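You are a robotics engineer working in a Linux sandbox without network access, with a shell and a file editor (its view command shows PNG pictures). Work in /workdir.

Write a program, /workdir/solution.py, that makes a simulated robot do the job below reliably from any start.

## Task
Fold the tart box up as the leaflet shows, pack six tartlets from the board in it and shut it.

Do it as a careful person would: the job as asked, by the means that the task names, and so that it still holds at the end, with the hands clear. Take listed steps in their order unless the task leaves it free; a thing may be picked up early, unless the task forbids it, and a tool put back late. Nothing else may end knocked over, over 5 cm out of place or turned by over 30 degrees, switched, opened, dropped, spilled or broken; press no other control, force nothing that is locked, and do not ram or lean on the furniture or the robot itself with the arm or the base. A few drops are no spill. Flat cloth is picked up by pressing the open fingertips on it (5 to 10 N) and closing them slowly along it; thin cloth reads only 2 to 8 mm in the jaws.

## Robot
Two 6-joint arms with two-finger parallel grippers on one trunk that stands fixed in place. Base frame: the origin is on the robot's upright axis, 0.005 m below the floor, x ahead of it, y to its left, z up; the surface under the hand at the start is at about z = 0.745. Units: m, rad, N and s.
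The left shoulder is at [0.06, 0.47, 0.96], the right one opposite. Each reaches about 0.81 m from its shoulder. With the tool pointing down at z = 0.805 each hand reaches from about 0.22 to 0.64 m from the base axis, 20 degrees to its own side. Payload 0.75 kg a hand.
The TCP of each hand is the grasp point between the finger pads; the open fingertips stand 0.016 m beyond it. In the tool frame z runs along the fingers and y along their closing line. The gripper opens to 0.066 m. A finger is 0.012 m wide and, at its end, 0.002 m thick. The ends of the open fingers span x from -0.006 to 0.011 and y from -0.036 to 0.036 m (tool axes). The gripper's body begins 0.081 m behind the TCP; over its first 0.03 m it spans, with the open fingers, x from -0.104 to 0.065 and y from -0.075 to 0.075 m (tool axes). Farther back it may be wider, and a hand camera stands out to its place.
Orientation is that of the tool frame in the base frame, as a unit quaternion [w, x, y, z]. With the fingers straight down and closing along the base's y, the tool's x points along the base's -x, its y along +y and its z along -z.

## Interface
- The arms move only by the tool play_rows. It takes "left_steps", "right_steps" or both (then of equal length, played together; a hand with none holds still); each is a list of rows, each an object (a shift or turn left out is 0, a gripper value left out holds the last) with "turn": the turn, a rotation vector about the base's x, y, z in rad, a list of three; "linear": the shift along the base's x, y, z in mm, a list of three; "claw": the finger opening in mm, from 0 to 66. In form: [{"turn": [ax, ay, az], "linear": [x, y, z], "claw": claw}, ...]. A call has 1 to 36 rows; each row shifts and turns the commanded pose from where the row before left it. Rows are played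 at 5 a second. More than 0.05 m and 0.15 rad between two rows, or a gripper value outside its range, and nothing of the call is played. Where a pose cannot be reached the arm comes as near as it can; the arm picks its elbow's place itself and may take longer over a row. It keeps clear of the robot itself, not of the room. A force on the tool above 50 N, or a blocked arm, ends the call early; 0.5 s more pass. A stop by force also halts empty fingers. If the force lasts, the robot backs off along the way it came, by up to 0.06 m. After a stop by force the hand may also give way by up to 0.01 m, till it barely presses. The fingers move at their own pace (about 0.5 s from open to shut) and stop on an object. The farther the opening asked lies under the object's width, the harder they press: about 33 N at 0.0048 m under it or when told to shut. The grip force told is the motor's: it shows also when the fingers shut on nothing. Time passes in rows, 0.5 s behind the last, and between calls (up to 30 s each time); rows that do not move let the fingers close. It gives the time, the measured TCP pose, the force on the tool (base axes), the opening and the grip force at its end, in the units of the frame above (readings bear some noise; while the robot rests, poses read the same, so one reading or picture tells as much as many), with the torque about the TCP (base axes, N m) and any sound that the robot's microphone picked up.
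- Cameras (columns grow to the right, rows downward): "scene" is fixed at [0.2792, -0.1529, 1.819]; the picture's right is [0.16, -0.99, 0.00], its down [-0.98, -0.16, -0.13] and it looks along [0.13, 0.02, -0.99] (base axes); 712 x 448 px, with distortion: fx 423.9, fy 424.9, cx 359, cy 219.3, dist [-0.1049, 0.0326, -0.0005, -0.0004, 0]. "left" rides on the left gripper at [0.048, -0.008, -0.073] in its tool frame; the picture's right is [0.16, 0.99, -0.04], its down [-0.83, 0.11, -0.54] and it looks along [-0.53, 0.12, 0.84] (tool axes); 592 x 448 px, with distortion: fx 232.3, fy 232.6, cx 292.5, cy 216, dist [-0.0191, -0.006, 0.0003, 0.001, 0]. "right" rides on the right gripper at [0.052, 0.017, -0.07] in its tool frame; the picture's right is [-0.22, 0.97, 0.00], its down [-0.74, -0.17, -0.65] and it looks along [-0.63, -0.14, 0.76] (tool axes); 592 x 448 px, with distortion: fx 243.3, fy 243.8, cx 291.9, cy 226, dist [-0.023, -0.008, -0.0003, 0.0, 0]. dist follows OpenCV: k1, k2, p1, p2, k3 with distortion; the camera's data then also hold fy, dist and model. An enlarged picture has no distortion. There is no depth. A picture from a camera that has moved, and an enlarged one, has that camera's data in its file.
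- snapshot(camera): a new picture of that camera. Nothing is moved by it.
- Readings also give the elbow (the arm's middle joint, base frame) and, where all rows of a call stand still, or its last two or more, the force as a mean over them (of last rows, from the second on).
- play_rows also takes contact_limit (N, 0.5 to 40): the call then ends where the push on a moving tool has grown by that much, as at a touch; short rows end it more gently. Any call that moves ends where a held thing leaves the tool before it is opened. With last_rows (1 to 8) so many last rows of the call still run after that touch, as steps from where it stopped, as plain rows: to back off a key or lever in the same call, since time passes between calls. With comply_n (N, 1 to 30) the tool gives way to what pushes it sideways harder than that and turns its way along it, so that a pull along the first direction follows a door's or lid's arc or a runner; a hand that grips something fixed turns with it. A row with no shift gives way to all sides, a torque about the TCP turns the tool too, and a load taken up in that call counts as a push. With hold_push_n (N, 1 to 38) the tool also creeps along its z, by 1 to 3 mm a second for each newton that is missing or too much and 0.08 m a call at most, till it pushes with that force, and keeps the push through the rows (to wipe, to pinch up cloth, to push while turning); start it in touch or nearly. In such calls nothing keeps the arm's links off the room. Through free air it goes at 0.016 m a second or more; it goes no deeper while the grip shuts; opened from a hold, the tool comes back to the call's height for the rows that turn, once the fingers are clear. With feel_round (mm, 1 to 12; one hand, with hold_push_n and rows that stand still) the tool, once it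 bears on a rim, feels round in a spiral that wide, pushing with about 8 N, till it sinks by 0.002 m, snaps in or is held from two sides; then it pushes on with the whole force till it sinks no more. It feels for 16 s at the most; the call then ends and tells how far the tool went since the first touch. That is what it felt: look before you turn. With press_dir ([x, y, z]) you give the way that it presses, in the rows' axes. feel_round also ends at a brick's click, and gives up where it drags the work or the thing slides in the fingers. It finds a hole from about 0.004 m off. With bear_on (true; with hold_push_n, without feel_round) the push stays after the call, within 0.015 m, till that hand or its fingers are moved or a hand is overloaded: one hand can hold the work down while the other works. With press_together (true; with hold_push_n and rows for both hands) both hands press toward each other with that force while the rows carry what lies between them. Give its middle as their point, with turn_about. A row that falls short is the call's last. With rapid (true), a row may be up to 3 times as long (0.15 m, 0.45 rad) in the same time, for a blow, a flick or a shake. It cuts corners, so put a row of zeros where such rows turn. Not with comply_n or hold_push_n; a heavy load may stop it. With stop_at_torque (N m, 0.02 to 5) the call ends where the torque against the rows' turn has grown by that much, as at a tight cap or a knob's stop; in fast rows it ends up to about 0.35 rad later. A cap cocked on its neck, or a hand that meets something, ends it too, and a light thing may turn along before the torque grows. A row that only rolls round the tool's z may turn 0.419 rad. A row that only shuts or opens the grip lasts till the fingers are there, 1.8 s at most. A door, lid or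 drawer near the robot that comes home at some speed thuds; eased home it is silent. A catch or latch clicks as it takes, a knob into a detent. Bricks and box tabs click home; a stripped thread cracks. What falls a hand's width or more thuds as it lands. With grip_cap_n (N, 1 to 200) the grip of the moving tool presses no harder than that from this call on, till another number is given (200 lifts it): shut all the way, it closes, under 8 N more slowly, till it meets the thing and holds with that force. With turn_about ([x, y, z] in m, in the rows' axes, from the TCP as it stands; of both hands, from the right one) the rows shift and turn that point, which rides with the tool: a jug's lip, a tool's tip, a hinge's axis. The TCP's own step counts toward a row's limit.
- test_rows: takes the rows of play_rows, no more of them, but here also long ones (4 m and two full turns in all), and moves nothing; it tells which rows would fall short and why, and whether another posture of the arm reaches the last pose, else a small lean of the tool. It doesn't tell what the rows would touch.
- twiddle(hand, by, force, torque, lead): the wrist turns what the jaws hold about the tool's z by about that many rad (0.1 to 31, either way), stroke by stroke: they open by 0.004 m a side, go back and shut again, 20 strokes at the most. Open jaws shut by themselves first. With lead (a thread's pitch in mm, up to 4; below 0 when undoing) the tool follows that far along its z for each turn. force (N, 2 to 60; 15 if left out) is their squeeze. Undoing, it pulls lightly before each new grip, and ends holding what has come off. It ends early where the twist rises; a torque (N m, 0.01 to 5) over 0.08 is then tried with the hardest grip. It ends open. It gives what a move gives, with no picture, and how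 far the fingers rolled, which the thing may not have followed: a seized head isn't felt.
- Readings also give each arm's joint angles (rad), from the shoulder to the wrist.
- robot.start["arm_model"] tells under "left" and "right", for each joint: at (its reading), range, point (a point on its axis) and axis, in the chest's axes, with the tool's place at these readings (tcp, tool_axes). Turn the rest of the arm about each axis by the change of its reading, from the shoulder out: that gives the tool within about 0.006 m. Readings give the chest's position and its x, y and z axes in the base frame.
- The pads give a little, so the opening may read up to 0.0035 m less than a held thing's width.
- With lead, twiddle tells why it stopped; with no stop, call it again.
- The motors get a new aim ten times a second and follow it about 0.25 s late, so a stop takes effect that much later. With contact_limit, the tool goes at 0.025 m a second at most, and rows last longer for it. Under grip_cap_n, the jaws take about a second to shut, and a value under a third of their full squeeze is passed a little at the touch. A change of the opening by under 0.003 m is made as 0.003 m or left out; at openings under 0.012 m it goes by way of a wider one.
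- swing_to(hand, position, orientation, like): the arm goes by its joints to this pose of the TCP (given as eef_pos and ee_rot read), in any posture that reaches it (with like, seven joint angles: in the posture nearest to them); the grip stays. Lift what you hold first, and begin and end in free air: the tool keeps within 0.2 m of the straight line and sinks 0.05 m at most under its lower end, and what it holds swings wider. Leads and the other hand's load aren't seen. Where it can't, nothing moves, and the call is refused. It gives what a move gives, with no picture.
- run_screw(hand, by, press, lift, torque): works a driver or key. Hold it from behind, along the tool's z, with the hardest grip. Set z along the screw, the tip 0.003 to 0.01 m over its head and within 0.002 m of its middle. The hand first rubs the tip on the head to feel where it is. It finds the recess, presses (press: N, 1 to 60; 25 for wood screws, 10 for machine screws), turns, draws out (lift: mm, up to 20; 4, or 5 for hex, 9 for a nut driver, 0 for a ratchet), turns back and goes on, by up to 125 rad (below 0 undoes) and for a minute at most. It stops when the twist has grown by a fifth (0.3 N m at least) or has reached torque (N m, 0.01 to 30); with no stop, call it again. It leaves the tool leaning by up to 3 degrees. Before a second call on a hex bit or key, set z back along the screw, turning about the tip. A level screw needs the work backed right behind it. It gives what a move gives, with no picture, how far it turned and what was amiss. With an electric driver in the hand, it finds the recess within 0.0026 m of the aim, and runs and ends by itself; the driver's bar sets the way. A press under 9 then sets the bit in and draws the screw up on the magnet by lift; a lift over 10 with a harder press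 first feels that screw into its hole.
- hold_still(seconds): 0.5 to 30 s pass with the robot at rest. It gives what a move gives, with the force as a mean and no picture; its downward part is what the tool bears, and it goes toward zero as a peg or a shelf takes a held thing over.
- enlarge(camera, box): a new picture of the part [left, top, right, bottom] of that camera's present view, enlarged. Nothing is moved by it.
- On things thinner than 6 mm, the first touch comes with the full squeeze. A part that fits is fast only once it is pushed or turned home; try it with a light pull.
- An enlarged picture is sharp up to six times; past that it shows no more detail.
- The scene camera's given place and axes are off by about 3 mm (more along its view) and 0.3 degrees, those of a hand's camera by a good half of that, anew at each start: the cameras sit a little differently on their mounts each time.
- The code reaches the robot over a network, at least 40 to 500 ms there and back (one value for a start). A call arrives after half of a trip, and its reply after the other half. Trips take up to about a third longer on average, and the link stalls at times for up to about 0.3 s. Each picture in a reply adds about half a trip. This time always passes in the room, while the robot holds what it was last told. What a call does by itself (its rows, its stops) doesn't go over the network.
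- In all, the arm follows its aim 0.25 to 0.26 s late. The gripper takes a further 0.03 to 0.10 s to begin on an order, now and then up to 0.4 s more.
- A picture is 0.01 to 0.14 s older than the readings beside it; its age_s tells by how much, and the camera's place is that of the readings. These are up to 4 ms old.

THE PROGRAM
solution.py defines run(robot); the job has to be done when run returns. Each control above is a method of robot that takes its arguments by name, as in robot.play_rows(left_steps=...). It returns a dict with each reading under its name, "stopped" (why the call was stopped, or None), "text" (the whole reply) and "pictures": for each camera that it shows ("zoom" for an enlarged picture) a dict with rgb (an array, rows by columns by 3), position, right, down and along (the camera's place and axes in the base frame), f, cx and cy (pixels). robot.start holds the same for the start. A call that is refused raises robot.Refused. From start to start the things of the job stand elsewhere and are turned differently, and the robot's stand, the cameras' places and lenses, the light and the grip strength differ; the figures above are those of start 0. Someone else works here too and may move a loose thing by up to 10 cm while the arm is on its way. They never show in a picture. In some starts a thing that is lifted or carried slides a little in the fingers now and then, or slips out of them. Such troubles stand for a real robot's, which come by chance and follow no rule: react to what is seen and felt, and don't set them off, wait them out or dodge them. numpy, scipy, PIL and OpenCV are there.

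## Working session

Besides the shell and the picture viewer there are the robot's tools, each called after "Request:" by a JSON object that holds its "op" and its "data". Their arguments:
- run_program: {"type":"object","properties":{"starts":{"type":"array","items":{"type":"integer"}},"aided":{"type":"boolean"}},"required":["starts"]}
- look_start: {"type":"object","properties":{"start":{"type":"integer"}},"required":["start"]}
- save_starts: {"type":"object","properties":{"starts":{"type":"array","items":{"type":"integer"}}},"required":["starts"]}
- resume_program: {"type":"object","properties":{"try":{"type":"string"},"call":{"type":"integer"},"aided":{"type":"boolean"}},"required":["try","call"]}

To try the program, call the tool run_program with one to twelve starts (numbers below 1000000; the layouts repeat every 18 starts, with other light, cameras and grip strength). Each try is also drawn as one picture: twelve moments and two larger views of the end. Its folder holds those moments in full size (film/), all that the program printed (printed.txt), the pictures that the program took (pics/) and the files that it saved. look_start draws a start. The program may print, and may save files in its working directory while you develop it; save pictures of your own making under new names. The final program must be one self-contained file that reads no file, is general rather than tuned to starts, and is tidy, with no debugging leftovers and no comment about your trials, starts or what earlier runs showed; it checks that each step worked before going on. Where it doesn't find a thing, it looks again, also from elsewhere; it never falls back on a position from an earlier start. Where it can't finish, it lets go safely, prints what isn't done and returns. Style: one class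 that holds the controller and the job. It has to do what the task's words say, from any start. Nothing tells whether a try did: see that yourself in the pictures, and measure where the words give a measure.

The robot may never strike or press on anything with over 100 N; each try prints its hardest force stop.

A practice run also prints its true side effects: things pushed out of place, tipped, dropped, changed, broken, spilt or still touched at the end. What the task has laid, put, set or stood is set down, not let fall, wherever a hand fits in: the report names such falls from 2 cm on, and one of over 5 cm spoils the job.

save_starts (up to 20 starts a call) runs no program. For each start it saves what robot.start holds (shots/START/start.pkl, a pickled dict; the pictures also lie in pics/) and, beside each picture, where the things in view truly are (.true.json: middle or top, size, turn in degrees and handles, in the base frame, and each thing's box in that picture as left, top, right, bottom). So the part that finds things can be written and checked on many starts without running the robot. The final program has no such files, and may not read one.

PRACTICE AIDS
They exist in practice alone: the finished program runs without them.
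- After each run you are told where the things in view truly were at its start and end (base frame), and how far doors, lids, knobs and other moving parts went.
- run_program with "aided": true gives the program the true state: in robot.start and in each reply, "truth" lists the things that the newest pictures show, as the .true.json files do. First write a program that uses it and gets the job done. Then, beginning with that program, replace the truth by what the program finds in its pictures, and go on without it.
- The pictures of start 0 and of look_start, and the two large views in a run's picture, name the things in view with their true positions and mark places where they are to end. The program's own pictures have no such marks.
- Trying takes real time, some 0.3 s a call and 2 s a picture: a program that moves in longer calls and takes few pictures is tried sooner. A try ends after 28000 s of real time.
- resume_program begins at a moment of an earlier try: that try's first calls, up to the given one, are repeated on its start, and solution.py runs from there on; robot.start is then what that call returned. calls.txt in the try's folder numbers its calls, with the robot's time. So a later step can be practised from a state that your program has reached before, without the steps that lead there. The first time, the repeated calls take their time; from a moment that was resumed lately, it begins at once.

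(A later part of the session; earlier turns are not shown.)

```bash
cd /workdir && cat src/c_ctl.py
```

```text
class Trouble(Exception):
    """A step did not go as it should."""


def gravity_sag(hand, q):
    """How far each joint gives under the arm's weight."""
    _, axes, spins, pivots = forward(hand, q)
    links = (unit(pivots[2] - pivots[1]), unit(pivots[3] - pivots[2]), axes[:, 2])
    gives = (vec(0, 13, 0, 0, 0, 0), vec(0, 9, 10, 0, 0, 0), vec(0, 3, 3, 6, 6, 0))
    return (sum(spins @ np.cross(link, -Z) * give for link, give in zip(links, gives)) + vec(0, 0, 3, 0, 2, 0)) / 1000


def waypoint(at, axes, claw, finger=0, gap=None, push=(0, 0, 0), speed=20.0):
    """A fingertip (finger -1 or 1, 0 for midway) at a place, pushing with a force, reached at `speed` mm a row."""
    tip = vec(3, finger * ((claw if gap is None else gap) / 2 + 1), 16)
    return dict(tcp=at - axes @ tip, axes=axes, tip=tip, claw=float(claw), push=np.asarray(push, float), speed=speed)


PLINTH_EDGE, PLINTH_TOP = 181.0, 875.0
HAND_HULL = np.array([(x, y, z) for x, half, z in ((3, 36, 16), (-25, 70, -75), (25, 70, -75), (-25, 70, -115), (25, 70, -115),
                                                   (-115, 25, -100), (-115, 25, -145), (50, 25, -70), (-30, 35, -200), (30, 35, -200))
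                      for y in (-half, half)], float)
HAND_BALLS = np.array([(3, 0, 0, 20), (0, -25, -45, 35), (0, 25, -45, 35), (0, -55, -95, 32), (0, 0, -95, 35), (0, 55, -95, 32),
                       (-85, 0, -122, 38), (57, 0, -78, 28), (0, 0, -150, 48), (0, 0, -200, 48)], float)
LANE = (300.0, 410.0)
ARM_ERRORS = vec(*[2.5] * 6, 8, 8, 8, 1.5, 1.5, 1.5, 0.2, 0.2, 0.2)
CELL = 4.0
GRID = np.dstack(np.meshgrid(np.arange(60, 900, CELL), np.arange(-600, 1000, CELL), indexing="ij"))


def hand_balls(way):
    return np.array([point["tcp"] + HAND_BALLS[:, :3] @ point["axes"].T for point in way])


def room_between(left, right):
    return (np.linalg.norm(left[:, None, :, None] - right[None, :, None], axis=-1) - HAND_BALLS[:, 3:] - HAND_BALLS[:, 3]).min()


class TartBoxJob:
    def __init__(self, robot):
        self.robot = robot
        self.reading = robot.start
        self.errors = {hand: np.zeros(15) for hand in HANDS}    # joint zeros, base shift, camera shift and turn
        self.commanded = {hand: self.read_pose(hand) for hand in HANDS}
        self.wanted = {hand: self.pose(hand) for hand in HANDS}
        self.claw = {hand: None for hand in HANDS}
        self.push = {hand: np.zeros(3) for hand in HANDS}
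        self.lead = {hand: np.outer((1, -1), JOINT_STICTION) for hand in HANDS}    # of the command, going up and down
        self.heading = {hand: np.zeros(6) for hand in HANDS}
        self.table = 745.0
        self.box = np.zeros(3)                                  # x, y, yaw
        self.angles = dict.fromkeys(CREASES, 0.0)
        self.scene_error = np.zeros(6)

    # ---- Arms

    def call(self, control, **arguments):
        reply = getattr(self.robot, control)(**arguments)
        if "left_eef_pos" in reply:
            self.reading = reply
        return reply

    def read_pose(self, hand):
        w, x, y, z = self.reading[hand + "_ee_rot"]
        return np.array(self.reading[hand + "_eef_pos"]) * 1000, Rotation.from_quat([x, y, z, w]).as_matrix()

    def motors(self, hand):
        coarse = np.delete(self.reading[hand + "_joint angles"], 2) * JOINT_SIGN[hand]
        fine = inverse(hand, *self.read_pose(hand))
        return fine if fine is not None and abs(fine - coarse).max() < 0.02 else coarse

    def pose(self, hand, motors=None, errors=None):
        """Where the TCP truly is."""
        errors = self.errors[hand] if errors is None else errors
        tcp, axes = forward(hand, (self.motors(hand) if motors is None else motors) + np.radians(errors[:6]))[:2]
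        return tcp + errors[6:9], axes

    def gap(self, hand):
        return self.reading[hand + "_finger_gap"] * 1000

    def joints(self, hand, tcp, axes, margin=0.0):
        """The motor angles that truly give this pose, or None where the arm can't take it."""
        q = inverse(hand, tcp - self.errors[hand][6:9], axes)
        if q is None:
            return None
        q = q - np.radians(self.errors[hand][:6])
        usable = (q > JOINT_LOW + margin).all() and (q < JOINT_HIGH - margin).all() and min(q[2], q[4]) > 0.26 + margin
        return q if usable else None

    def can_reach(self, hand, point, margin=0.15):
        q = self.joints(hand, point["tcp"], point["axes"], margin)
        if q is None:
            return False
        for tcp, axes in (self.command(hand, q, point["push"]), (point["tcp"], point["axes"])):
            hull = tcp + HAND_HULL @ axes.T
            if ((hull[:, 0] < PLINTH_EDGE + 40 * margin) & (hull[:, 2] < PLINTH_TOP)).any():
                return False
        return hull[2:, 2].min() > self.table + 10

    def effort(self, hand, way):
        """How awkward a way is: out of reach, near the arm's limits, much leaning, or much turning of the wrist."""
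        if not all(self.can_reach(hand, point, 0.0) for point in way):
            return 1000.0
        wrist = abs(self.joints(hand, way[0]["tcp"], way[0]["axes"]) - self.motors(hand)).max()
        tight = not all(self.can_reach(hand, point) for point in way)
        return 3 * wrist + 20 * tight + 40 * np.hypot(*way[0]["axes"][:2, 2])

    def best_ways(self, **choices):
        """Of several ways for one hand or both: those of least effort that keep the hands apart."""
        ways = [choices.get(hand) or [[dict(tcp=self.wanted[hand][0], axes=self.wanted[hand][1], push=self.push[hand])]] for hand in HANDS]
        cost = np.add.outer(*([self.effort(hand, way) for way in own] for hand, own in zip(HANDS, ways)))
        room = np.array([[room_between(left, right) for right in map(hand_balls, ways[1])] for left in map(hand_balls, ways[0])])
        best = np.unravel_index((cost - 0.5 * np.minimum(room, 70) - 3 * np.minimum(room, 25)).argmin(), cost.shape)
        chosen = [own[k] for hand, own, k in zip(HANDS, ways, best) if hand in choices]
        return chosen if len(chosen) > 1 else chosen[0]

    def command(self, hand, q, push):
        """The pose to command so that the joints come to q, allowing for their sag, their friction and the push wanted."""
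        tcp, _, spins, pivots = forward(hand, q)
        strain = np.cross(spins, tcp - pivots) @ push / JOINT_STIFFNESS
        lead = (self.lead[hand] * (1 + np.outer((1, -1), self.heading[hand]))).mean(0)
        return forward(hand, q - gravity_sag(hand, q) + lead + strain)[:2]

    def play(self, commands, options):
        """Play as many of the commands (for each hand: place, axes, opening) as one call takes. Returns the rest, and why it stopped."""
        rows, done = {hand + "_steps": [] for hand in commands[0]}, []
        for number, command in enumerate(commands):
            steps = {hand: (tcp - self.commanded[hand][0], rotvec(axes @ self.commanded[hand][1].T)) for hand, (tcp, axes, _) in command.items()}
            count = int(max(max(np.linalg.norm(shift) / 49, np.linalg.norm(spin) / 0.148) for shift, spin in steps.values())) + 1
            if len(done) + count > 36:
                break
            for hand, (tcp, axes, claw) in command.items():
                row = {"linear": list(steps[hand][0] / count), "turn": list(steps[hand][1] / count)}
                rows[hand + "_steps"] += [row if claw in (None, self.claw[hand]) else dict(row, claw=claw)] + [row] * (count - 1)
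                self.commanded[hand], self.claw[hand] = (tcp, axes), claw
            done += [number] * count
        reply = self.call("play_rows", **rows, **options)
        if "out of reach" in reply["text"]:
            for hand in commands[0]:
                self.wake(hand)
            return commands, "an arm fell short"
        if not reply["stopped"]:
            return commands[done[-1] + 1:], None
        for hand in commands[0]:
            self.commanded[hand], self.claw[hand] = self.read_pose(hand), None
        row = re.search(r"stopped in row (\d+)", reply["text"])
        return commands[done[:int(row[1]) if row else None][-1]:], reply["stopped"]

    def path(self, hand, way):
        """Joint angles, opening and push, row by row. A waypoint with no speed is reached by the joints' own way."""
        (tcp, axes), push = self.wanted[hand], self.push[hand]
        q = self.joints(hand, tcp, axes)
        steps = [(self.motors(hand) if q is None else q, self.claw[hand], push)]
        for point in way:
            begin, q0 = tcp + axes @ point["tip"], steps[-1][0]
            shift, spin = point["tcp"] + point["axes"] @ point["tip"] - begin, rotvec(point["axes"] @ axes.T)
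            q1 = self.joints(hand, point["tcp"], point["axes"])
            if q1 is None:
                raise Trouble(f"the {hand} arm can't reach there")
            if point["speed"]:
                count = int(max(np.linalg.norm(shift) / point["speed"], np.linalg.norm(spin) / 0.1)) + 1
            else:
                count = int(max(np.linalg.norm(shift) / 40, np.linalg.norm(spin) / 0.13, abs(q1 - q0).max() / 0.18)) + 1
            eased = point is way[-1] and np.linalg.norm(shift) > 8 * count
            for part in np.r_[1:count, [count - 0.4, count - 0.1] if eased else [], count] / count:
                now = turn(spin * part) @ axes
                q = self.joints(hand, begin + shift * part - now @ point["tip"], now) if point["speed"] else q0 + (q1 - q0) * part
                if q is None or abs(q - steps[-1][0]).max() > 1:
                    raise Trouble(f"the {hand} arm can't follow that way")
                steps.append((q, point["claw"], push + (point["push"] - push) * part))
            tcp, axes, push = point["tcp"], point["axes"], point["push"]
        return steps

    def move(self, left=(), right=(), carrying=False, **options):
        """Take one hand or both through waypoints."""
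        ways = {hand: list(way) for hand, way in zip(HANDS, (left, right)) if len(way)}
        paths = {hand: self.path(hand, way) for hand, way in ways.items()}
        tracks = {hand: [] for hand in ways}
        for hand, path in paths.items():
            if path[-1][1] != path[-2][1]:
                path.append(path[-1])
            # The fingers answer a row sooner than the arm does, so they are told a row later.
            for (q_before, claw, _), (q, _, push) in zip(path, path[1:]):
                self.heading[hand] = np.clip(self.heading[hand] + (q - q_before) / 0.002, -1, 1)
                tracks[hand].append((*self.command(hand, q, push), claw))
            last = ways[hand][-1]
            self.wanted[hand], self.push[hand] = (last["tcp"], last["axes"]), last["push"]
        commands = [{hand: track[min(k, len(track) - 1)] for hand, track in tracks.items()} for k in range(max(map(len, tracks.values())))]
        stops = 0
        while commands:
            commands, why = self.play(commands, options)
            stops += bool(why)
            # Card that parts from a finger while it is being folded stops a call too; the fold then goes on.
            if why and (carrying or stops > 4 or "left the tool" not in why):
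                for hand in ways:
                    self.wanted[hand], self.push[hand] = self.pose(hand), np.zeros(3)
                raise Trouble(why)

    def settle(self, hand, way, within=1.5, **options):
        """Move through free air, then nudge the joints that friction has left off their aim."""
        for _ in range(4):
            self.move(**{hand: way}, **options)
            off = self.joints(hand, *self.wanted[hand]) - self.motors(hand)
            heading, usual = self.heading[hand], np.outer((1, -1), JOINT_STICTION)
            learnt = np.array([heading == 1, heading == -1]) * off * np.where(off * heading > 0, 0.7, 0.4)
            self.lead[hand] = np.clip(self.lead[hand] + learnt, usual - 0.012, usual + 0.012)
            if np.linalg.norm(self.pose(hand)[0] - self.wanted[hand][0]) < within:
                return
            self.heading[hand], way = np.where(abs(off) > 0.001, np.sign(off), 0), way[-1:]

    def wake(self, hand):
        """Make the arm's commanded pose a known one."""
        tcp, axes = self.read_pose(hand)
        x, y, z, w = Rotation.from_matrix(axes).as_quat()
        self.call("swing_to", hand=hand, position=list(tcp / 1000), orientation=[w, x, y, z],
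                  like=list(self.reading[hand + "_joint angles"]))
        self.commanded[hand], self.wanted[hand] = (tcp, axes), self.pose(hand)

    # ---- Seeing

    def picture(self, camera, reply=None):
        picture = dict((reply or self.call("snapshot", camera=camera))["pictures"][camera], camera=camera)
        picture["smooth"] = cv2.GaussianBlur(picture["rgb"].astype(np.float32), (0, 0), 0.7)
        eye, axes = np.array(picture["position"]) * 1000, np.c_[picture["right"], picture["down"], picture["along"]]
        if camera in HANDS:
            tcp, tool = self.read_pose(camera)
            picture["motors"], eye, axes = self.motors(camera), (eye - tcp) @ tool, tool.T @ axes
        picture["mount"] = eye, axes
        return picture

    def camera(self, picture, errors=None):
        """The true place and axes of the camera that took a picture."""
        eye, axes = picture["mount"]
        if picture["camera"] not in HANDS:
            errors = self.scene_error if errors is None else errors
            return eye + errors[:3], turn(np.radians(errors[3:])) @ axes
        errors = self.errors[picture["camera"]] if errors is None else errors
        tcp, tool = self.pose(picture["camera"], picture["motors"], errors)
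        return tcp + tool @ (eye + errors[9:12]), tool @ turn(np.radians(errors[12:])) @ axes

    def box_frame(self, box=None):
        x, y, yaw = self.box if box is None else box
        return vec(x, y, self.table), about(Z, yaw)

    def seen_from_box(self, camera, box=None):
        origin, axes = self.box_frame(box)
        return (camera[0] - origin) @ axes, axes.T @ camera[1]

    def top_view(self, picture, height=0.0):
        """The picture laid onto GRID, at a height over the table."""
        eye, axes = self.camera(picture)
        points = (np.dstack([GRID, np.full(GRID.shape[:2], self.table + height)]) - eye) @ axes
        return sample(picture["smooth"], project(picture, points)) * (points[..., 2:] > 0.5 * np.linalg.norm(points, axis=2)[..., None])

    def table_and_card(self, picture):
        """Which cells of GRID show bare table, and which show something white."""
        view = self.top_view(picture)
        green, light = greenness(view), view[..., 1]
        middle = (abs(GRID - (470, 200)) < (200, 500)).all(2) & (light > 60)
        table_green = np.percentile(green[middle], 85)
        table_light = np.median(light[middle & (abs(green - table_green) < 0.04)])
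        bright = middle & (light > table_light) & (green < table_green - 0.08) & (green > table_green - 0.4)
        card_green = np.median(green[bright]) if bright.any() else table_green - 0.25
        share = (green - card_green) / (table_green - card_green)
        return (share > 0.55) & (light > 0.45 * table_light), (abs(share) < 0.45) & (light > 0.75 * table_light)

    def search_box(self, picture, yaws):
        """The place and yaw at which the box's plan best covers something white with table around it."""
        table, card = (mask.astype(np.float32) for mask in self.table_and_card(picture))
        frames, best = panel_frames(self.angles), (-np.inf, None)
        for yaw in yaws:
            shape = np.zeros((191, 191), np.float32)
            for name, (axes, shift) in frames.items():
                corners = (panel_edges(PANELS[name][3])[0] @ axes.T + shift) @ about(Z, yaw).T
                cv2.fillConvexPoly(shape, np.round(corners[:, 1::-1] / CELL + 95).astype(np.int32), 1)
            border = cv2.dilate(shape, np.ones((9, 9))) - shape
            score = sum(cv2.filter2D(image, -1, kernel, borderType=cv2.BORDER_CONSTANT)
                        for image, kernel in ((0.3 * card - 2 * table, shape), (table - 3 * card, border)))
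            if score.max() > best[0]:
                best = score.max(), vec(*GRID[np.unravel_index(score.argmax(), score.shape)], yaw)
        return best[1]

    def find_blank(self, picture):
        """Find the flat blank in a scene picture; its known size also gives the table's height."""
        def model(x, _):
            eye, axes = self.seen_from_box(self.camera(picture), x[:3])
            return eye - Z * x[3], axes, {}

        guess = np.r_[self.search_box(picture, np.arange(-180, 180, 3)), 0]
        x, _, good, bad = fit_outline([picture], model, guess, vec(15, 15, 4, 8), (8, 5, 3, 2))
        self.box, self.table = x[:3], self.table + x[3]
        return good.sum(), bad.sum()

    def calibration_views(self, hand, count):
        """Poses from which the hand's camera sees the blank, picked to tell the most about the arm's errors."""
        origin, box_axes = self.box_frame()
        marks = origin + RIM_POINT[(abs(RIM_POINT[:, :2] - (0, 75)) > (120, 255)).any(1)][::5] @ box_axes.T
        picture, random, options = self.picture(hand, self.robot.start), np.random.default_rng(0), []
        for _ in range(6000):
            at = vec(random.uniform(*LANE), origin[1] + random.uniform(-330, 330), self.table + random.uniform(100, 170))
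            along = unit(origin + box_axes @ vec(random.uniform(-90, 90), random.uniform(-170, 300), 0) - at - Z * 90)
            point = waypoint(at, tool_axes(along, about(Z, random.uniform(0, 360))[0]), 66, speed=0)
            if along[2] > -cos(42) or at[0] - 200 * along[0] > LANE[1] + 50 or not self.can_reach(hand, point, 0.3):
                continue
            picture["motors"] = self.joints(hand, point["tcp"], point["axes"])
            cameras = [self.camera(picture, errors) for errors in np.r_[np.zeros((1, 15)), np.diag(ARM_ERRORS) / 100]]
            pixels = np.array([project(picture, (marks - eye) @ axes) for eye, axes in cameras])
            shown = (abs(pixels[0] - (296, 105)) < (270, 85)).all(1) & (unit(marks - cameras[0][0]) @ cameras[0][1][:, 2] > 0.6)
            if shown.sum() >= 14:
                slope = (pixels[1:] - pixels[0])[:, shown].reshape(15, -1) * 100 / np.sqrt(shown.sum())
                options.append((slope @ slope.T, picture["motors"], point))
            if len(options) == 150:
                break
        known, chosen = np.eye(15), []
        for _ in range(min(count, len(options))):
            chosen.append(options.pop(int(np.argmax([np.linalg.slogdet(known + option[0])[1] for option in options]))))
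            known += chosen[-1][0]
        q = self.motors(hand)
        while chosen:
            _, q, point = chosen.pop(int(np.argmin([abs(option[1] - q).max() for option in chosen])))
            yield point

    def calibrate(self, hand, count):
        """Learn the arm's errors from pictures of the flat blank."""
        def model(errors, picture):
            return *self.seen_from_box(self.camera(picture, errors)), {}

        pictures = []
        for point in list(self.calibration_views(hand, count)):
            self.move(**{hand: [point, point]})
            pictures.append(self.picture(hand))
        errors, spread, good, bad = fit_outline(pictures, model, self.errors[hand], ARM_ERRORS, (40, 30, 20, 12, 6, 3, 3), np.zeros(15))
        self.errors[hand] = errors
        self.wanted[hand] = self.pose(hand)
        print(hand, errors.round(2), spread.round(2), good.sum(), bad.sum())  # DEV

    def park(self, hand):
        at = vec(300, 720 if hand == "left" else -380, self.table + 230)
        self.move(**{hand: [waypoint(at, tool_axes(-Z, Y), 66, speed=0)]})

    def at(self, place, along, closing, claw, box=None, push=(0, 0, 0), **more):
        """A waypoint given in the box's frame."""
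        origin, axes = self.box_frame(box)
        return waypoint(origin + axes @ place, axes @ tool_axes(along, closing), claw, push=axes @ push, **more)

    def look(self, hand, loose=(), shift=8.0):
        """Correct the box's place, and the angles of the loose creases (name: how far each may be off)."""
        loose = dict(loose)

        def model(x, picture):
            return *self.seen_from_box(self.camera(picture), x[:3]), {**self.angles, **dict(zip(loose, x[3:]))}

        start = np.r_[self.box, [self.angles[name] for name in loose]]
        x, spread, good, bad = fit_outline([self.picture(hand)], model, start, vec(shift, shift, shift / 4, *loose.values()), (20, 12, 8, 4, 3))
        self.box = x[:3]
        self.angles.update(zip(loose, x[3:]))
        return spread, good, bad
```

```bash
cd /workdir && cat src/d_fold.py src/e_front.py
```

```text
    # ---- Folding a flap with one hand: one finger holds the card down inside the crease, the other works the flap

    def rolled(self, flap, roll):
        """The way the fingers point and close when the hand is rolled over a crease."""
        out = flap["out"]
        along = (out * sin(roll) - Z * cos(roll)) * cos(flap["skew"]) + np.cross(out, Z) * sin(flap["skew"])
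        return along, flap["sense"] * (out * cos(roll) + Z * sin(roll))

    def straddle(self, flap, inside, height, roll, gap, claw=None, press=0.0, pull=0.0, **more):
        """The holding fingertip `inside` the crease, with the hand rolled so that the other finger rises."""
        return self.at(flap["crease"] - flap["out"] * inside + Z * height, *self.rolled(flap, roll), gap if claw is None else claw,
                       finger=-flap["sense"], gap=gap, push=-press * Z - pull * flap["out"], **more)

    def flap(self, name, length, along=0.0):
        _, out, crease, _ = PANELS[name]
        flaps = [dict(name=name, out=out, length=length, crease=out * crease + abs(np.cross(out, Z)) * along, sense=sense, skew=skew)
                 for sense in (1, -1) for skew in (0, 12, -12, 24, -24)]
        return min(flaps, key=lambda flap: self.effort("left", [self.straddle(flap, 16 + roll * 0.7, 0, roll, 66 - roll) for roll in range(0, 43, 7)]))

    def hover(self, flap):
        below = self.straddle(flap, 16, 0, 0, 66)
        ahead = unit((below["tcp"] - SHOULDER["left"]) * (1, 1, 0))
        for lean in (0, 10, 20, 30):
            along = ahead * sin(lean) - Z * cos(lean)
            point = waypoint(below["tcp"] - along * 150, tool_axes(along, below["axes"][:, 1]), 66, speed=0)
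            if self.can_reach("left", point):
                break
        self.move([point] * 2)

    def hold_down(self, flap, inside, roll, press):
        self.settle("left", [self.straddle(flap, inside, 75, roll, 66, speed=0), self.straddle(flap, inside, 10, roll, 66)], within=3)
        self.move([self.straddle(flap, inside, CARD, roll, 66, press=press * k / 3, speed=5) for k in range(4)])

    def let_go(self, flap, inside, roll, press=22):
        gaps = np.r_[np.arange(self.gap("left") + 4, 64, 7), 66]
        way = [self.straddle(flap, inside, CARD, roll, gap, press=press) for gap in gaps]
        self.move(way + [self.straddle(flap, inside, CARD, roll, 66, press=press / 2), self.straddle(flap, inside, 8, roll, 66),
                         self.straddle(flap, inside, 12, 0, 66), self.straddle(flap, min(inside, 25), 60, 0, 66)])

    def pry(self, flap, top=33, cap=20, press=30, pull=7):
        """Pinch the flap's edge and roll the hand, so that friction lifts it."""
        length, angle = flap["length"], self.angles[flap["name"]]
        inside = 63.5 - length * cos(angle) - 2 * sin(angle)
        up_finger = max(length * sin(angle) - 0.7, 0)

        def roll_and_gap(a):
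            edge = vec(inside + length * cos(a), length * sin(a) - 2.7)
            gap = np.sqrt(edge @ edge - up_finger ** 2)
            return bearing(edge) - bearing((gap, up_finger)), gap - 1

        self.hold_down(flap, inside, -2.3, press)
        self.move([self.straddle(flap, inside, CARD, -2.3, roll_and_gap(angle)[1], 0, press, pull - 1)] * 7, grip_cap_n=cap)
        steps = [step for step in map(roll_and_gap, np.arange(angle + 2, 90, 3)) if step[0] < top]
        for part in np.array_split(steps, 2):
            self.move([self.straddle(flap, inside, CARD, roll, gap, 0, press + 4, pull + 1) for roll, gap in part])
            roll, gap = part[-1]
            if self.gap("left") < gap - 10:
                break
        self.let_go(flap, inside, roll)

    def bend(self, flap, end, press=28):
        """Close the fingers on a flap that is off the table, roll the hand on over it, and let it come back slowly."""
        length, angle = flap["length"], self.angles[flap["name"]]
        inside = min(60 - length * cos(angle), 45)
        steps = [(0, 66, angle)]
        for a in np.arange(angle, end, 0.5):
            face = np.linspace(0, length, 100)[:, None] * vec(cos(a), sin(a)) + vec(inside + 1.6 * sin(a), -2 - 1.6 * cos(a))
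            if a < 138:
                roll = np.clip((a - 65) * 0.75, 0, 42)
                touched = np.argmax(face @ vec(cos(roll), sin(roll)) * (face @ vec(-sin(roll), cos(roll)) >= 0))
            else:
                roll = bearing(face[touched])
            gap = min(face[touched] @ vec(cos(roll), sin(roll)) - 1, steps[-1][1])
            if steps[-1][1] - gap >= 3 or abs(roll - steps[-1][0]) > 4 or a >= end - 0.5:
                steps.append((roll, gap, a))
        self.hold_down(flap, inside, 0, press)
        self.move([self.straddle(flap, inside, CARD, roll, gap, None, press, np.interp(a, (30, 120, 150), (2, 5, 0))) for roll, gap, a in steps],
                  grip_cap_n=200)
        rest = self.angles[flap["name"]] = rest_angle(end)
        back = [step for step in steps[::-1] if step[2] > rest - 15]
        self.move([self.straddle(flap, inside, CARD, roll, gap, None, press) for roll, gap, _ in back])
        self.let_go(flap, inside, back[-1][0])

    def on_wall(self, flap, angle, up, claw, box=None, **more):
        """The fingertips astride a standing flap, `up` from its crease."""
        out, roll = flap["out"], np.clip(angle - 90, -15, 50)
        return self.at(flap["crease"] + Z * CARD / 2 + (out * cos(angle) + Z * sin(angle)) * up, *self.rolled(flap, roll), claw, box, **more)

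    def crease(self, flap, end, press):
        """Take a standing flap by its top and press it over."""
        angle, up = self.angles[flap["name"]], flap["length"] - 12
        self.settle("left", [self.on_wall(flap, angle, up + 45, 36, speed=0), self.on_wall(flap, angle, up, 36)], within=2)
        self.move([self.on_wall(flap, angle, up, 0)] * 4, grip_cap_n=200)
        rest = self.angles[flap["name"]] = rest_angle(end - 6)
        for angles in (np.r_[np.arange(angle, end, 5), end], np.arange(end, rest, -4)):
            self.move([self.on_wall(flap, a, up, 0, push=-Z * np.interp(a, (85, 100, 145), (0, 5, press))) for a in angles])
        self.move([self.on_wall(flap, rest, up, claw) for claw in (8, 14, 24, 24)])

    def carry(self, sign, goal):
        """Slide the box to a place by one of its side walls."""
        angle = self.angles[SIDES[sign] + " side"]
        flap = self.flap(SIDES[sign] + " side", 47.2)
        self.settle("left", [self.on_wall(flap, angle, 20, 24)], within=2)
        self.move([self.on_wall(flap, angle, 20, 0)] * 4, grip_cap_n=200)
        count = int(max(np.linalg.norm((goal - self.box)[:2]) / 12, abs(goal - self.box)[2] / 2.5)) + 1
        self.move([self.on_wall(flap, angle, 20, 0, box) for box in np.linspace(self.box, goal, count + 1)])
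        self.box = goal
        self.move([self.on_wall(flap, angle, 20, claw) for claw in (15, 30, 30)])

    # ---- Two-handed folds

    def leaning(self, hand, lean, aside=0.0):
        """The way the fingers point, in the box's frame, when a hand leans back towards its shoulder."""
        origin, axes = self.box_frame()
        return unit((origin - SHOULDER[hand]) * (1, 1, 0)) @ axes @ about(Z, -aside) * sin(lean) - Z * cos(lean)

    def pressing(self, hand, place, lean, closing, claw, press):
        """The way down to press the box on the table."""
        along = self.leaning(hand, lean)
        along -= closing * (along @ closing) * (claw > 0)
        return [self.at(vec(*place, height), along, closing, claw, push=-Z * push, speed=speed)
                for height, push, speed in ((90, 0, 0), (12, 0, 25), (CARD, 0, 5), (CARD, press / 2, 5), (CARD, press, 5))]

    def press(self, hand, way):
        self.settle(hand, way[:2], within=3, grip_cap_n=200)
        self.move(**{hand: way[2:]})

    def on_ear(self, name, angle, up, claw, sense, lean, side=84.0, **more):
        """The fingertips astride an ear, near its free end."""
        wall, out = PANELS[name][:2]
        axes, shift = panel_frames({wall: side, name: angle})[name]
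        place = axes @ (PANELS[wall][1] * (96.5 + up) + out * (abs(PANELS[name][3][1][1]) - 17) + Z * CARD / 2) + shift
        along = self.leaning("left", lean) + Z - axes @ PANELS[wall][1]
        return self.at(place, along, axes[:, 2] * sense, claw, **more)

    def fold_ear(self, sign, end, far):
        name = f"{SIDES[sign]} {end} ear"
        angle, side, rest = self.angles[name], self.angles[SIDES[sign] + " side"], rest_angle(far)
        steps = [(angle, 85, 30, side), (angle, 31, 30, side)] + [(angle, 31, 0, 84)] * 4
        steps += [(a, 31, 0, 84) for a in np.r_[np.linspace(angle, far, 12), far, np.linspace(far, rest, 8)]]
        steps += [(rest, 31, claw, 84) for claw in (0, 8, 14, 24, 24)] + [(rest, 85, 24, 84)]
        ways = [[self.on_ear(name, a, up, claw, sense, lean, side) for a, up, claw, side in steps] for sense in (1, -1) for lean in (0, 6, 12)]
        holds = [self.pressing("right", (-sign * x, -170), lean, about(Z, yaw)[0], 0, 15) for x in (35, 70) for lean in (20, 30, 40)
                 for yaw in range(0, 360, 45)]
        way, hold = self.best_ways(left=ways, right=holds)
        self.press("right", hold)
        self.settle("left", [dict(way[0], speed=0), way[1]], within=2.5, grip_cap_n=200)
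        self.move(way[2:7])
        self.move(way[7:13])
        self.move(way[13:19])
        self.move(way[19:28])
        self.move(way[28:])
        return hold

    def rise(self, hand, by, back=0.0):
        tcp, axes = self.wanted[hand]
        self.move(**{hand: [waypoint(tcp + axes @ vec(3, 0, 16 - back) + Z * by, axes, self.gap(hand) if self.claw[hand] is None else self.claw[hand])]})

    def tilted(self, point, degrees):
        """A waypoint on the box, once the box is tipped over its far edge."""
        origin, axes = self.box_frame()
        pivot, tilt = origin + axes @ X * 100, about(axes @ Y, degrees)
        return dict(point, tcp=pivot + tilt @ (point["tcp"] - pivot), axes=tilt @ point["axes"], speed=6)

    def roll_front_wall(self):
        """The left hand tips the box, the right gets a finger under the front wall, stands it up and rolls it over."""
        def sweep(leans, aside):
            steps = [(-135, 70, 0, 0), (-120, 9, 0, 0), (-88, 11, 0, 0)]
            steps += [(-84 * cos(a), 84 * sin(a), 2 * sin(a), 2 * cos(a)) for a in range(18, 91, 12)]
            steps += [(10, 81, 4, -2), (17, 73, 3, -5), (20, 62, 2, -8), (20, 52, 1, -12), (20, 50, 0, -16)]
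            return [self.at(vec(-68, s - 86.5, z), self.leaning("right", np.interp(s, (-88, 0), leans), aside), Y, 28, finger=-1,
                            push=vec(0, ahead, up), speed=8) for s, z, ahead, up in steps]

        def grip(sense):
            flap, angle = dict(self.flap("left side", 47.2, 45), sense=sense), self.angles["left side"]
            upright = self.on_wall(flap, 89, 28, 0, speed=4)
            return [self.on_wall(flap, angle, 80, 36, speed=0), self.on_wall(flap, angle, 28, 36), *[self.on_wall(flap, angle, 28, 0)] * 4,
                    upright, self.tilted(upright, 9)]

        hold, way = self.best_ways(left=[grip(1), grip(-1)], right=[sweep((first, last), aside) for first in (35, 40)
                                                                   for last in (35, 40, 45, 50, 55) for aside in (-20, 0, 12, 20)])
        upright = hold[-2]
        self.settle("left", hold[:2], within=2)
        self.move(hold[2:], grip_cap_n=200)
        self.settle("right", [dict(way[0], speed=0), dict(way[1], speed=20)], within=3)
        self.move(right=way[2:3])
        self.move([upright, dict(upright, push=-Z * 10), dict(upright, push=-Z * 20)])
        for k in (slice(3, 6), slice(6, 10), *[slice(n, n + 1) for n in range(10, 15)]):
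            self.move(right=way[k])
        self.move([dict(upright, claw=claw) for claw in (0, 8, 14, 24, 24)])
        self.rise("left", 70)

    def lock_front_wall(self):
        """One finger of the left hand backs the front wall while the other turns the inner wall down, till its tabs are in."""
        def astride(sense, lean):
            steps = [(40, 110, 50, 0), (38, 58, 50, 0)]
            steps += [(9 + 28 * cos(a), 49 - 28 * sin(a), np.interp(a, (15, 45), (21, 9)) + 28 * cos(a), 8 * cos(a)) for a in range(0, 76, 15)]
            steps += [(10, 21, 0, 0)] * 4
            return [self.at(vec(55, s - 86.5, z), -Z * cos(lean) - X * sin(lean), Y * sense, claw, finger=sense, gap=max(claw, 10), push=-Z * press, speed=5)
                    for s, z, claw, press in steps]

        way = self.best_ways(left=[astride(sense, lean) for sense in (1, -1) for lean in (-8, 0, 8)])
        self.settle("left", [dict(way[0], speed=0), dict(way[1], speed=20)], within=2, grip_cap_n=200)
        for k in range(2, 8):
            self.move(way[k:k + 1])
        self.move(way[8:])
```

```bash
cd /workdir && cat src/f_rear.py dev/harness.py dev/x5.py dev/x1.py dev/dry.py
```

```text
    def astride(self, name, angles, place, along, sense, claw, **more):
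        """The fingertips on both faces of a panel. The place and the way they point are given as on the flat blank."""
        axes, shift = panel_frames(angles)[name]
        return self.at(axes @ vec(*place, CARD / 2) + shift, axes @ along, axes[:, 2] * sense, claw, **more)

    def hold_box(self):
        """The right hand takes the near side wall by its front end."""
        def grip(sense, lean):
            return [self.astride("left side", {"left side": 89}, (-96.5 - up, -53), X * cos(lean) + Y * sin(lean), sense, claw, push=-Z * press, speed=speed)
                    for up, claw, press, speed in ((95, 30, 0, 0), (33, 30, 0, 20), *[(33, 0, 0, 5)] * 4, (33, 0, 12, 5))]

        way = self.best_ways(right=[grip(sense, lean) for sense in (1, -1) for lean in (35,)])
        self.press("right", way)
        return way

    def fold_back_ear(self, sign, far=158):
        name = f"{SIDES[sign]} back ear"
        angle, rest = self.angles[name], rest_angle(far)
        steps = [(angle, 85, 30), (angle, 31, 30)] + [(angle, 31, 0)] * 4
        steps += [(a, 31, 0) for a in np.r_[np.linspace(angle, far, 12), far, np.linspace(far, rest, 8)]]
        steps += [(rest, 31, claw) for claw in (0, 8, 14, 24, 24)] + [(rest, 85, 24)]
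        way = self.best_ways(left=[[self.on_ear(name, a, up, claw, sense, lean, 89) for a, up, claw in steps] for sense in (1, -1) for lean in (0, 6, 12)])
        self.settle("left", [dict(way[0], speed=0), way[1]], within=2.5, grip_cap_n=200)
        self.move(way[2:19])
        self.move(way[19:])

    def raise_lid(self, hold):
        def sweep(sense, lean):
            steps = [(290, 70), (272, 8), (238, 10)] + [(234 * cos(a), 234 * sin(a)) for a in (*range(10, 91, 10), 93, *range(90, 39, -10))]
            steps += [(280 * cos(38), 280 * sin(38))]
            return [self.at(vec(20, 86.5 + s, z), -Y * sin(lean) - Z * cos(lean), Y * sense, 30, finger=sense, speed=12) for s, z in steps]

        origin, axes = self.box_frame()
        pivot, tilt = origin - axes @ Y * 88, about(axes @ X, 6)
        self.move(right=[hold[-2], dict(hold[-2], tcp=pivot + tilt @ (hold[-2]["tcp"] - pivot), axes=tilt @ hold[-2]["axes"])])
        way = self.best_ways(left=[sweep(sense, lean) for sense in (1, -1) for lean in (35, 40)])
        self.settle("left", [dict(way[0], speed=0), way[1]], within=3)
        self.move(way[2:3])
        self.move(right=hold[-2:])
        self.move(way[3:7])
        self.move(way[7:13])
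        self.move(way[13:])

    def fold_wing(self, sign, far=150):
        name, back, lid = f"{SIDES[sign]} lid wing", self.angles["back wall"], self.angles["lid"]
        rest = rest_angle(far)

        def twist(sense, cone):
            along = -X * sign * sin(cone) - Y * cos(cone)
            steps = [(back, 0, 50, 50), (back, 0, 0, 50)] + [(back, 0, 0, 0)] * 4 + [(b, 0, 0, 0) for b in np.linspace(back, 60, 5)]
            steps += [(60, a, 0, 0) for a in np.r_[np.linspace(0, far, 12), far]]
            steps += [(b, a, 0, 0) for b, a in np.linspace((60, far), (back, rest), 8)]
            steps += [(back, rest, 0, claw) for claw in (0, 8, 14, 24, 24)] + [(back, rest, 80, 24)]
            return [self.astride(name, {"back wall": b, "lid": lid, name: a}, vec(sign * 117, 262) - along[:2] * off, along, sense, claw)
                    for b, a, off, claw in steps]

        way = self.best_ways(left=[twist(sense, cone) for sense in (1, -1) for cone in (20, 30)])
        self.settle("left", [dict(way[0], speed=0), way[1]], within=2.5, grip_cap_n=200)
        self.move(way[2:7])
        self.move(way[7:11])
        self.move(way[11:18])
        self.move(way[18:24])
        self.picture("left")
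        self.move(way[24:])

    def on_flap(self, back, angle, off, claw, sense, skew, lid=0.0):
        along = -Y * cos(skew) + X * sin(skew)
        return self.astride("lid flap", {"back wall": back, "lid": lid, "lid flap": angle}, vec(0, 319) - along[:2] * off, along, sense, claw)

    def by_flap(self, steps):
        """Take the lid by its flap, go through pairs of back wall and flap angles, and let go."""
        steps = [(*steps[0], 55, 46), (*steps[0], 0, 46)] + [(*step, 0, 0) for step in (*[steps[0]] * 3, *steps)]
        steps += [(*steps[-1][:3], claw) for claw in (0, 8, 14, 24, 24)] + [(*steps[-1][:2], 50, 24)]
        way = self.best_ways(left=[[self.on_flap(*step, sense, skew) for step in steps] for sense in (1, -1) for skew in (0, 15, -15)])
        self.settle("left", [dict(way[0], speed=0), way[1]], within=2.5, grip_cap_n=200)
        self.move(way[2:-14])
        self.move(way[-14:])

    def shut_lid(self, hold):
        def behind(back_off, height, above, sense, aside):
            """The lower finger behind the back wall, the upper one on the lid when that is `above` degrees from shut."""
            span = vec(3 + 55 * cos(above) - 2 * sin(above), 48.6 + 55 * sin(above) + 2 * cos(above) - 35)
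            lean, gap = bearing(span), np.interp(back_off, (80, 150), (min(np.hypot(*span) - 2, 66), 24))
            return self.at(vec(0, 89.5 + back_off, height), (-Y * sin(lean) - Z * cos(lean)) * cos(aside) + X * sin(aside),
                           (Y * cos(lean) - Z * sin(lean)) * sense, gap, finger=sense, speed=10, push=-vec(0, sin(above), cos(above)) * 4 * (back_off == 0))

        def tuck(place, lean, sense, push=0):
            return self.at(vec(-10, *place), self.leaning("right", lean), Y * sense, 0, speed=6, push=Y * push)

        steps = [(250, 30, 35), (150, 50, 35), (130, 54, 35), (110, 58, 35), (90, 62, 35), (70, 60, 35), (42, 57, 35), (20, 49, 35)]
        steps += [(0, 35, above) for above in (35, 27, 19, 16, 13, 10, 6, -1)]
        way = self.best_ways(left=[[behind(*step, sense, aside) for step in steps] for sense in (1, -1) for aside in (0, 15)])
        self.settle("left", [dict(way[0], tcp=way[0]["tcp"] + vec(0, 40, 90), speed=0), way[0]], within=3)
        self.move(way[1:9])
        self.move(right=[hold[-2], hold[1], hold[1]])
        self.rise("right", 10, 70)
        steps = [((-125, 50), 0), ((-105, 28), 0), ((-89, 28), 6), ((-125, 50), 0), ((-115, 100), 0), ((-95, 92), 0),
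                 ((-86, 80), 2), ((-77, 76), 4), ((-71, 75), 6), ((-72, 68), 6), ((-73, 62), 6), ((-74, 58), 6), ((-105, 70), 0)]
        push = self.best_ways(right=[[tuck(place, lean, sense, force) for place, force in steps] for lean in (35, 42) for sense in (1, -1)])
        self.settle("right", [dict(push[0], speed=0), push[1]], within=3)
        self.move(right=push[2:3])
        self.move(way[9:11])
        self.mark("ajar")  # DEV
        self.move(right=push[3:6])
        for k in (6, 7, 8):
            self.move(right=push[k:k + 1])
        for k in (9, 10, 11):
            self.move(way[k + 2:k + 3], push[k:k + 1])
        self.move(right=push[12:])
        self.move(way[14:])


import pickle, builtins, traceback, time
np.set_printoptions(suppress=True, linewidth=200, precision=1)
_f=open('out.txt','w')
def print(*a): builtins.print(*a,file=_f,flush=True)
_s=lambda a,k=1:'('+' '.join('%.*f'%(k,x) for x in a)+')'
_n=lambda n:''.join(w[0] for w in n.split())
class Dev(TartBoxJob):
    def __init__(s,robot):
        super().__init__(robot); s.n=0; s.T={}; s.log=[]; s.tips={h:0 for h in HANDS}; s.shown={}; s.t0=None; s.quiet=False; s.take(robot.start)
    def take(s,r):
        for t in r.get('truth',[]):
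            if t['name']!='tartlet': s.T[t['name'].replace('tart box ','')]=t
        N={t['name']:t for t in r.get('truth',[])}
        if 'tart box lid' in N and 'tart box' in N and 'tart box back wall' not in N:
            b=N['tart box']; d=(np.array(N['tart box lid']['pivot'])-b['centre'])*1000@about(Z,b['yaw']); s.T['back wall']=dict(now=bearing((d[1]-86.5,d[2]-b['tilt']*1.5))-b['tilt'])
        if 'truth' in r: s.fresh=[t['name'].replace('tart box ','') for t in r['truth']]; s.tarts=[t for t in r['truth'] if t['name']=='tartlet']
    def call(s,c,**k):
        s.n+=1; r=super().call(c,**k); s.take(r)
        if c!='snapshot' and c!='enlarge':
            extra=[l for l in r['text'].split('\n') if not l.startswith(('time','left_','right_','chest','left joints','right joints','stops so far'))]
            if extra: print('  !!',[e[:200] for e in extra])
        return r
    def tbox(s):
        b=s.T['tart box']; t=vec(b['centre'][0]*1000,b['centre'][1]*1000,b['yaw'])
        if s.t0 is None: s.t0=s.box-t
        return t+s.t0
    def truth(s):
        if not s.T: return ''
        d=s.tbox()-s.box; now={'box':_s(np.r_[d[:2]@about(Z,s.box[2])[:2,:2],d[2]],0)+('tilt%g'%s.T['tart box']['tilt'] if s.T['tart box']['tilt'] else '')}
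        now.update({_n(n):'%.0f'%(round(t['now'])+0.) for n,t in s.T.items() if 'now' in t})
        o=' '.join('%s=%s'%kv for kv in now.items() if s.shown.get(kv[0],'0')!=kv[1]); s.shown=now; return o
    def sync(s,box=True):
        s.angles.update({n:t['now'] for n,t in s.T.items() if n in s.angles})
        if box: s.box=s.tbox()
    def move(s,left=(),right=(),**k):
        import sys; fr=sys._getframe(1); tag=(fr.f_back if fr.f_code.co_name=='settle' else fr).f_code.co_name; n=s.n
        try: super().move(left,right,**k)
        finally:
            o='%d %s:'%(s.n,tag); c,B=s.box_frame()
            for h,w in zip(HANDS,(left,right)):
                if not len(w): continue
                p,R=s.pose(h); g=s.gap(h); sd=np.sign(w[-1]['tip'][1]); tp=lambda k:_s((p+R@vec(3,k*(g/2+1),16)-c)@B)
                o+=' %s%s%s F%s g%.1f/%.0f'%(h[0].upper(),tp(sd),tp(-sd) if sd else '',_s(s.reading[h+'_contact_force']@B,0),g,s.reading[h+'_grip_force'])
            if s.n>n and not s.quiet and tag not in QUIET: print(o,s.truth())
    def picture(s,camera,reply=None):
        p=super().picture(camera,reply); s.log.append(dict(n=s.n,pic={k:v for k,v in p.items() if k!='smooth'},state=s.state())); return p
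    def state(s): return pickle.loads(pickle.dumps({k:v for k,v in s.__dict__.items() if k not in('robot','log','reading')}))
    def look(s,*a,**k):
        b=s.box.copy(); an=dict(s.angles); r=super().look(*a,**k); d=s.box-b
        print('%d look moved'%s.n,_s(np.r_[d[:2]@about(Z,b[2])[:2,:2],d[2]]),' '.join('%s~%.0f'%(_n(n),v) for n,v in s.angles.items() if v!=an[n]),'sd',_s(r[0]),r[1].sum(),r[2].sum(),s.truth()); return r
    def mark(s,name): pickle.dump(s.state(),open('state_%s.pkl'%name,'wb')); print('== mark',name,s.n,'t=%.0f'%s.reading['time'])
QUIET={'calibrate','park','hover','hold_down'}
STATE=None
def run(robot):
    g=Dev(robot)
    if STATE: g.__dict__.update(pickle.loads(STATE)); g.take(robot.start)
    try: exp(g)
    except Trouble as e: print('TROUBLE',e,[f.name for f in traceback.extract_tb(e.__traceback__)])
    except Exception: print(traceback.format_exc()[-700:])
    finally: g.mark('end'); pickle.dump(g.log,open('log.pkl','wb'))
def exp(g):
    g.sync()
    g.shut_lid(g.hold); g.rise('left',5,5); g.picture('right'); QUIET.clear(); g.rise('left',20,20); g.rise('left',60); g.picture('left'); g.mark('shut')
QUIET|={'press','hold_base','hold_front','let_go','carry','front'}
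def side(g,sign):
    name=SIDES[sign]+' side'; f=g.flap(name,47.2); g.hover(f); g.sync(); g.quiet=True
    for k in range(5):
        if g.angles[name]>24: break
        g.pry(f,top=33 if g.angles[name]<8 else 40,cap=17 if g.angles[name]<8 else 12); g.sync()
    g.bend(f,120); g.sync(); g.quiet=False; g.crease(f,152,24); g.sync(); return f
def front(g):
    for sg in (-1,1):
        h=g.fold_ear(sg,'front',158)
        g.move([dict(g.at(vec(0,40,140),-Z,X*1,0),speed=0)],[dict(h[0],speed=20)])
    g.park('right'); g.sync(); g.mark('ears')
    f=g.flap('inner wall',44.8); g.hover(f)
    for k in range(4):
        if g.angles['inner wall']>22: break
        g.pry(f,cap=14,top=40,press=34,pull=4); g.sync()
    g.bend(f,130); g.sync(); g.mark('pre')
    g.raise_front_wall()
    g.move([g.at(vec(-35,55,110),-Z,g.wanted['left'][1][:,1]@g.box_frame()[1],66)]); g.picture('scene'); g.mark('S1')
def exp(g):
    if not STATE: start(g)
    g.lead={h:np.outer((1,-1),JOINT_STICTION) for h in HANDS}
    if g.angles['left side']>50: return front(g)
    if g.angles['right side']<50: side(g,1); g.mark('s1')
    f=g.flap('right side',47.2); g.carry(1,vec(397,265,0)); g.move([g.on_wall(f,85,90,30)]); f=side(g,-1); g.move([g.on_wall(f,85,90,30)]); g.mark('s2'); front(g)
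def start(g):
    for h in HANDS: g.wake(h)
    print(g.find_blank(g.picture('scene')),g.box,g.table); g.tbox(); print(g.t0)
    g.park('right'); g.calibrate('left',8); g.park('left'); g.calibrate('right',6); g.park('right'); g.mark('cal')
# dry run of solution.py (with embedded STATE): checks reach / room only
import os,pickle,sys; os.chdir('/tmp'); G={}; exec(compile(open('/workdir/solution.py').read(),'/workdir/solution.py','exec'),G); globals().update({k:v for k,v in G.items() if k!='print'}); G['print']=lambda *a:None
class R: start=pickle.load(open('/workdir/shots/12/start.pkl','rb'))
class Dry(Dev):
    def pose(s,h,*a,**k): return s.wanted[h] if hasattr(s,'wanted') and not a else super().pose(h,*a,**k)
    def motors(s,h): return s.joints(h,*s.wanted[h]) if hasattr(s,'wanted') else super().motors(h)
    def gap(s,h): return s.claw[h] or 50
    def play(s,c,o):
        for h in c[-1]: s.claw[h]=c[-1][h][2]
        return [],None
    def move(s,left=(),right=(),**k):
        fr=sys._getframe(1); tag=(fr.f_back if fr.f_code.co_name=='settle' else fr); tag='%s:%d'%(tag.f_code.co_name,tag.f_lineno)
        W=[list(w) or [dict(tcp=s.wanted[h][0],axes=s.wanted[h][1],push=s.push[h])] for h,w in zip(HANDS,(left,right))]
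        r=room_between(*map(hand_balls,W)); bad=[(h,i) for h,w in zip(HANDS,(left,right)) for i,p in enumerate(w) if not s.can_reach(h,p,0)]
        if r<15 or bad: print(tag,'room %.0f'%r,bad)
        TartBoxJob.move(s,left,right,**k)
    def call(s,*a,**k): return s.reading
    sync=picture=mark=look=wake=lambda s,*a,**k:None
g=Dry(R); g.__dict__.update(pickle.loads(STATE))
try: exp(g); print('dry ok')
except Trouble as e: print('TROUBLE',e,['%s:%d'%(f.name,f.lineno) for f in traceback.extract_tb(e.__traceback__)])
```

Request:
{"op": "resume_program", "data": {"try": "062_start12", "call": 245, "aided": true}}

```text
start 12: the program ran to its end; ended at 664 s after 25 calls; force stops 0; side effects: tart box lid is still touched; picture: runs/064_start12/film.png
truly, at the start (base frame, m): tart box middle [0.401, 0.203, 0.748], turned 17.0 degrees; tartlet middle [0.444, -0.282, 0.769], turned -179.0 degrees; tart box inside top [0.4, 0.205, 0.75], turned 17.0 degrees; tartlet middle [0.501, -0.198, 0.769], turned -59.0 degrees; tartlet middle [0.411, -0.204, 0.769], turned -67.0 degrees; tartlet middle [0.58, -0.148, 0.769], turned 57.0 degrees; tartlet middle [0.498, -0.091, 0.769], turned -15.0 degrees; tartlet middle [0.424, -0.144, 0.769], turned 8.0 degrees; tart box left front ear middle [0.319, 0.06, 0.748], turned to -0.0 degrees (shut 90.0, open 0.0); board middle [0.479, -0.18, 0.753], turned -45.0 degrees; tart box left side middle [0.286, 0.168, 0.748], turned to 0.0 degrees (shut 90.0, open 0.0); tart box front wall middle [0.433, 0.098, 0.748], turned to -0.0 degrees (shut 90.0, open 0.0); tart box wall top middle [0.441, 0.072, 0.748], turned to -0.0 degrees (shut 90.0, open 0.0); tart box inner wall middle [0.449, 0.047, 0.748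], turned to 0.0 degrees (shut 90.0, open 0.0); tart box left back ear middle [0.254, 0.272, 0.748], turned to 0.0 degrees (shut 90.0, open 0.0); tart box right front ear middle [0.549, 0.131, 0.748], turned to -0.0 degrees (shut 90.0, open 0.0)
truly, at the end (base frame, m): tart box middle [0.406, 0.185, 0.748], turned 1.0 degrees; tartlet middle [0.444, -0.282, 0.769], turned -179.0 degrees; tart box inside top [0.406, 0.187, 0.75], turned 1.0 degrees; tartlet middle [0.501, -0.198, 0.769], turned -59.0 degrees; tartlet middle [0.411, -0.204, 0.769], turned -67.0 degrees; tartlet middle [0.58, -0.148, 0.769], turned 57.0 degrees; tartlet middle [0.498, -0.091, 0.769], turned -15.0 degrees; tartlet middle [0.424, -0.144, 0.769], turned 8.0 degrees; tart box wall top middle [0.408, 0.101, 0.795], turned to 86.0 degrees (shut 90.0, open 0.0); tart box lid middle [0.405, 0.26, 0.864], turned to 52.2 degrees (shut 90.0, open 0.0); tart box front wall middle [0.408, 0.098, 0.772], turned to 89.4 degrees (shut 90.0, open 0.0); tart box inner wall middle [0.407, 0.105, 0.772], turned to 93.1 degrees (shut 90.0, open 0.0); tart box lid flap middle [0.406, 0.213, 0.951], turned to 24.7 degrees (shut 90.0, open 0.0); tart box right lid wing middle [0.496, 0.244, 0.86], turned to 92.9 degrees (shut 90.0, open 0.0); tart box left lid wing middle [0.314, 0.241, 0.86], turned to 92.7 degrees (shut 90.0, open 0.0); tart box left side middle [0.309, 0.183, 0.772], turned to 88.9 degrees (shut 90.0, open 0.0)
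truly, parts that move: tart box left front ear turns from 90 (shut) to 0 (open) degrees: -0 at the start, -0 to -0 on the way, -0 at the end; tart box left side turns from 90 (shut) to 0 (open) degrees: 0 at the start, 0 to 88.9 on the way, 88.9 at the end; tart box front wall turns from 90 (shut) to 0 (open) degrees: -0 at the start, -0 to 89.8 on the way, 89.4 at the end; tart box wall top turns from 90 (shut) to 0 (open) degrees: -0 at the start, -0 to 86 on the way, 86 at the end; tart box inner wall turns from 90 (shut) to 0 (open) degrees: 0 at the start, 0 to 93.1 on the way, 93.1 at the end; tart box left back ear turns from 90 (shut) to 0 (open) degrees: 0 at the start, 0 to 91.4 on the way, 88.2 at the end; tart box right front ear turns from 90 (shut) to 0 (open) degrees: -0 at the start, -0 to -0 on the way, -0 at the end; tart box lid flap turns from 90 (shut) to 0 (open) degrees: 57.8 at the start, 10.2 to 108.4 on the way, 24.7 at the end
```

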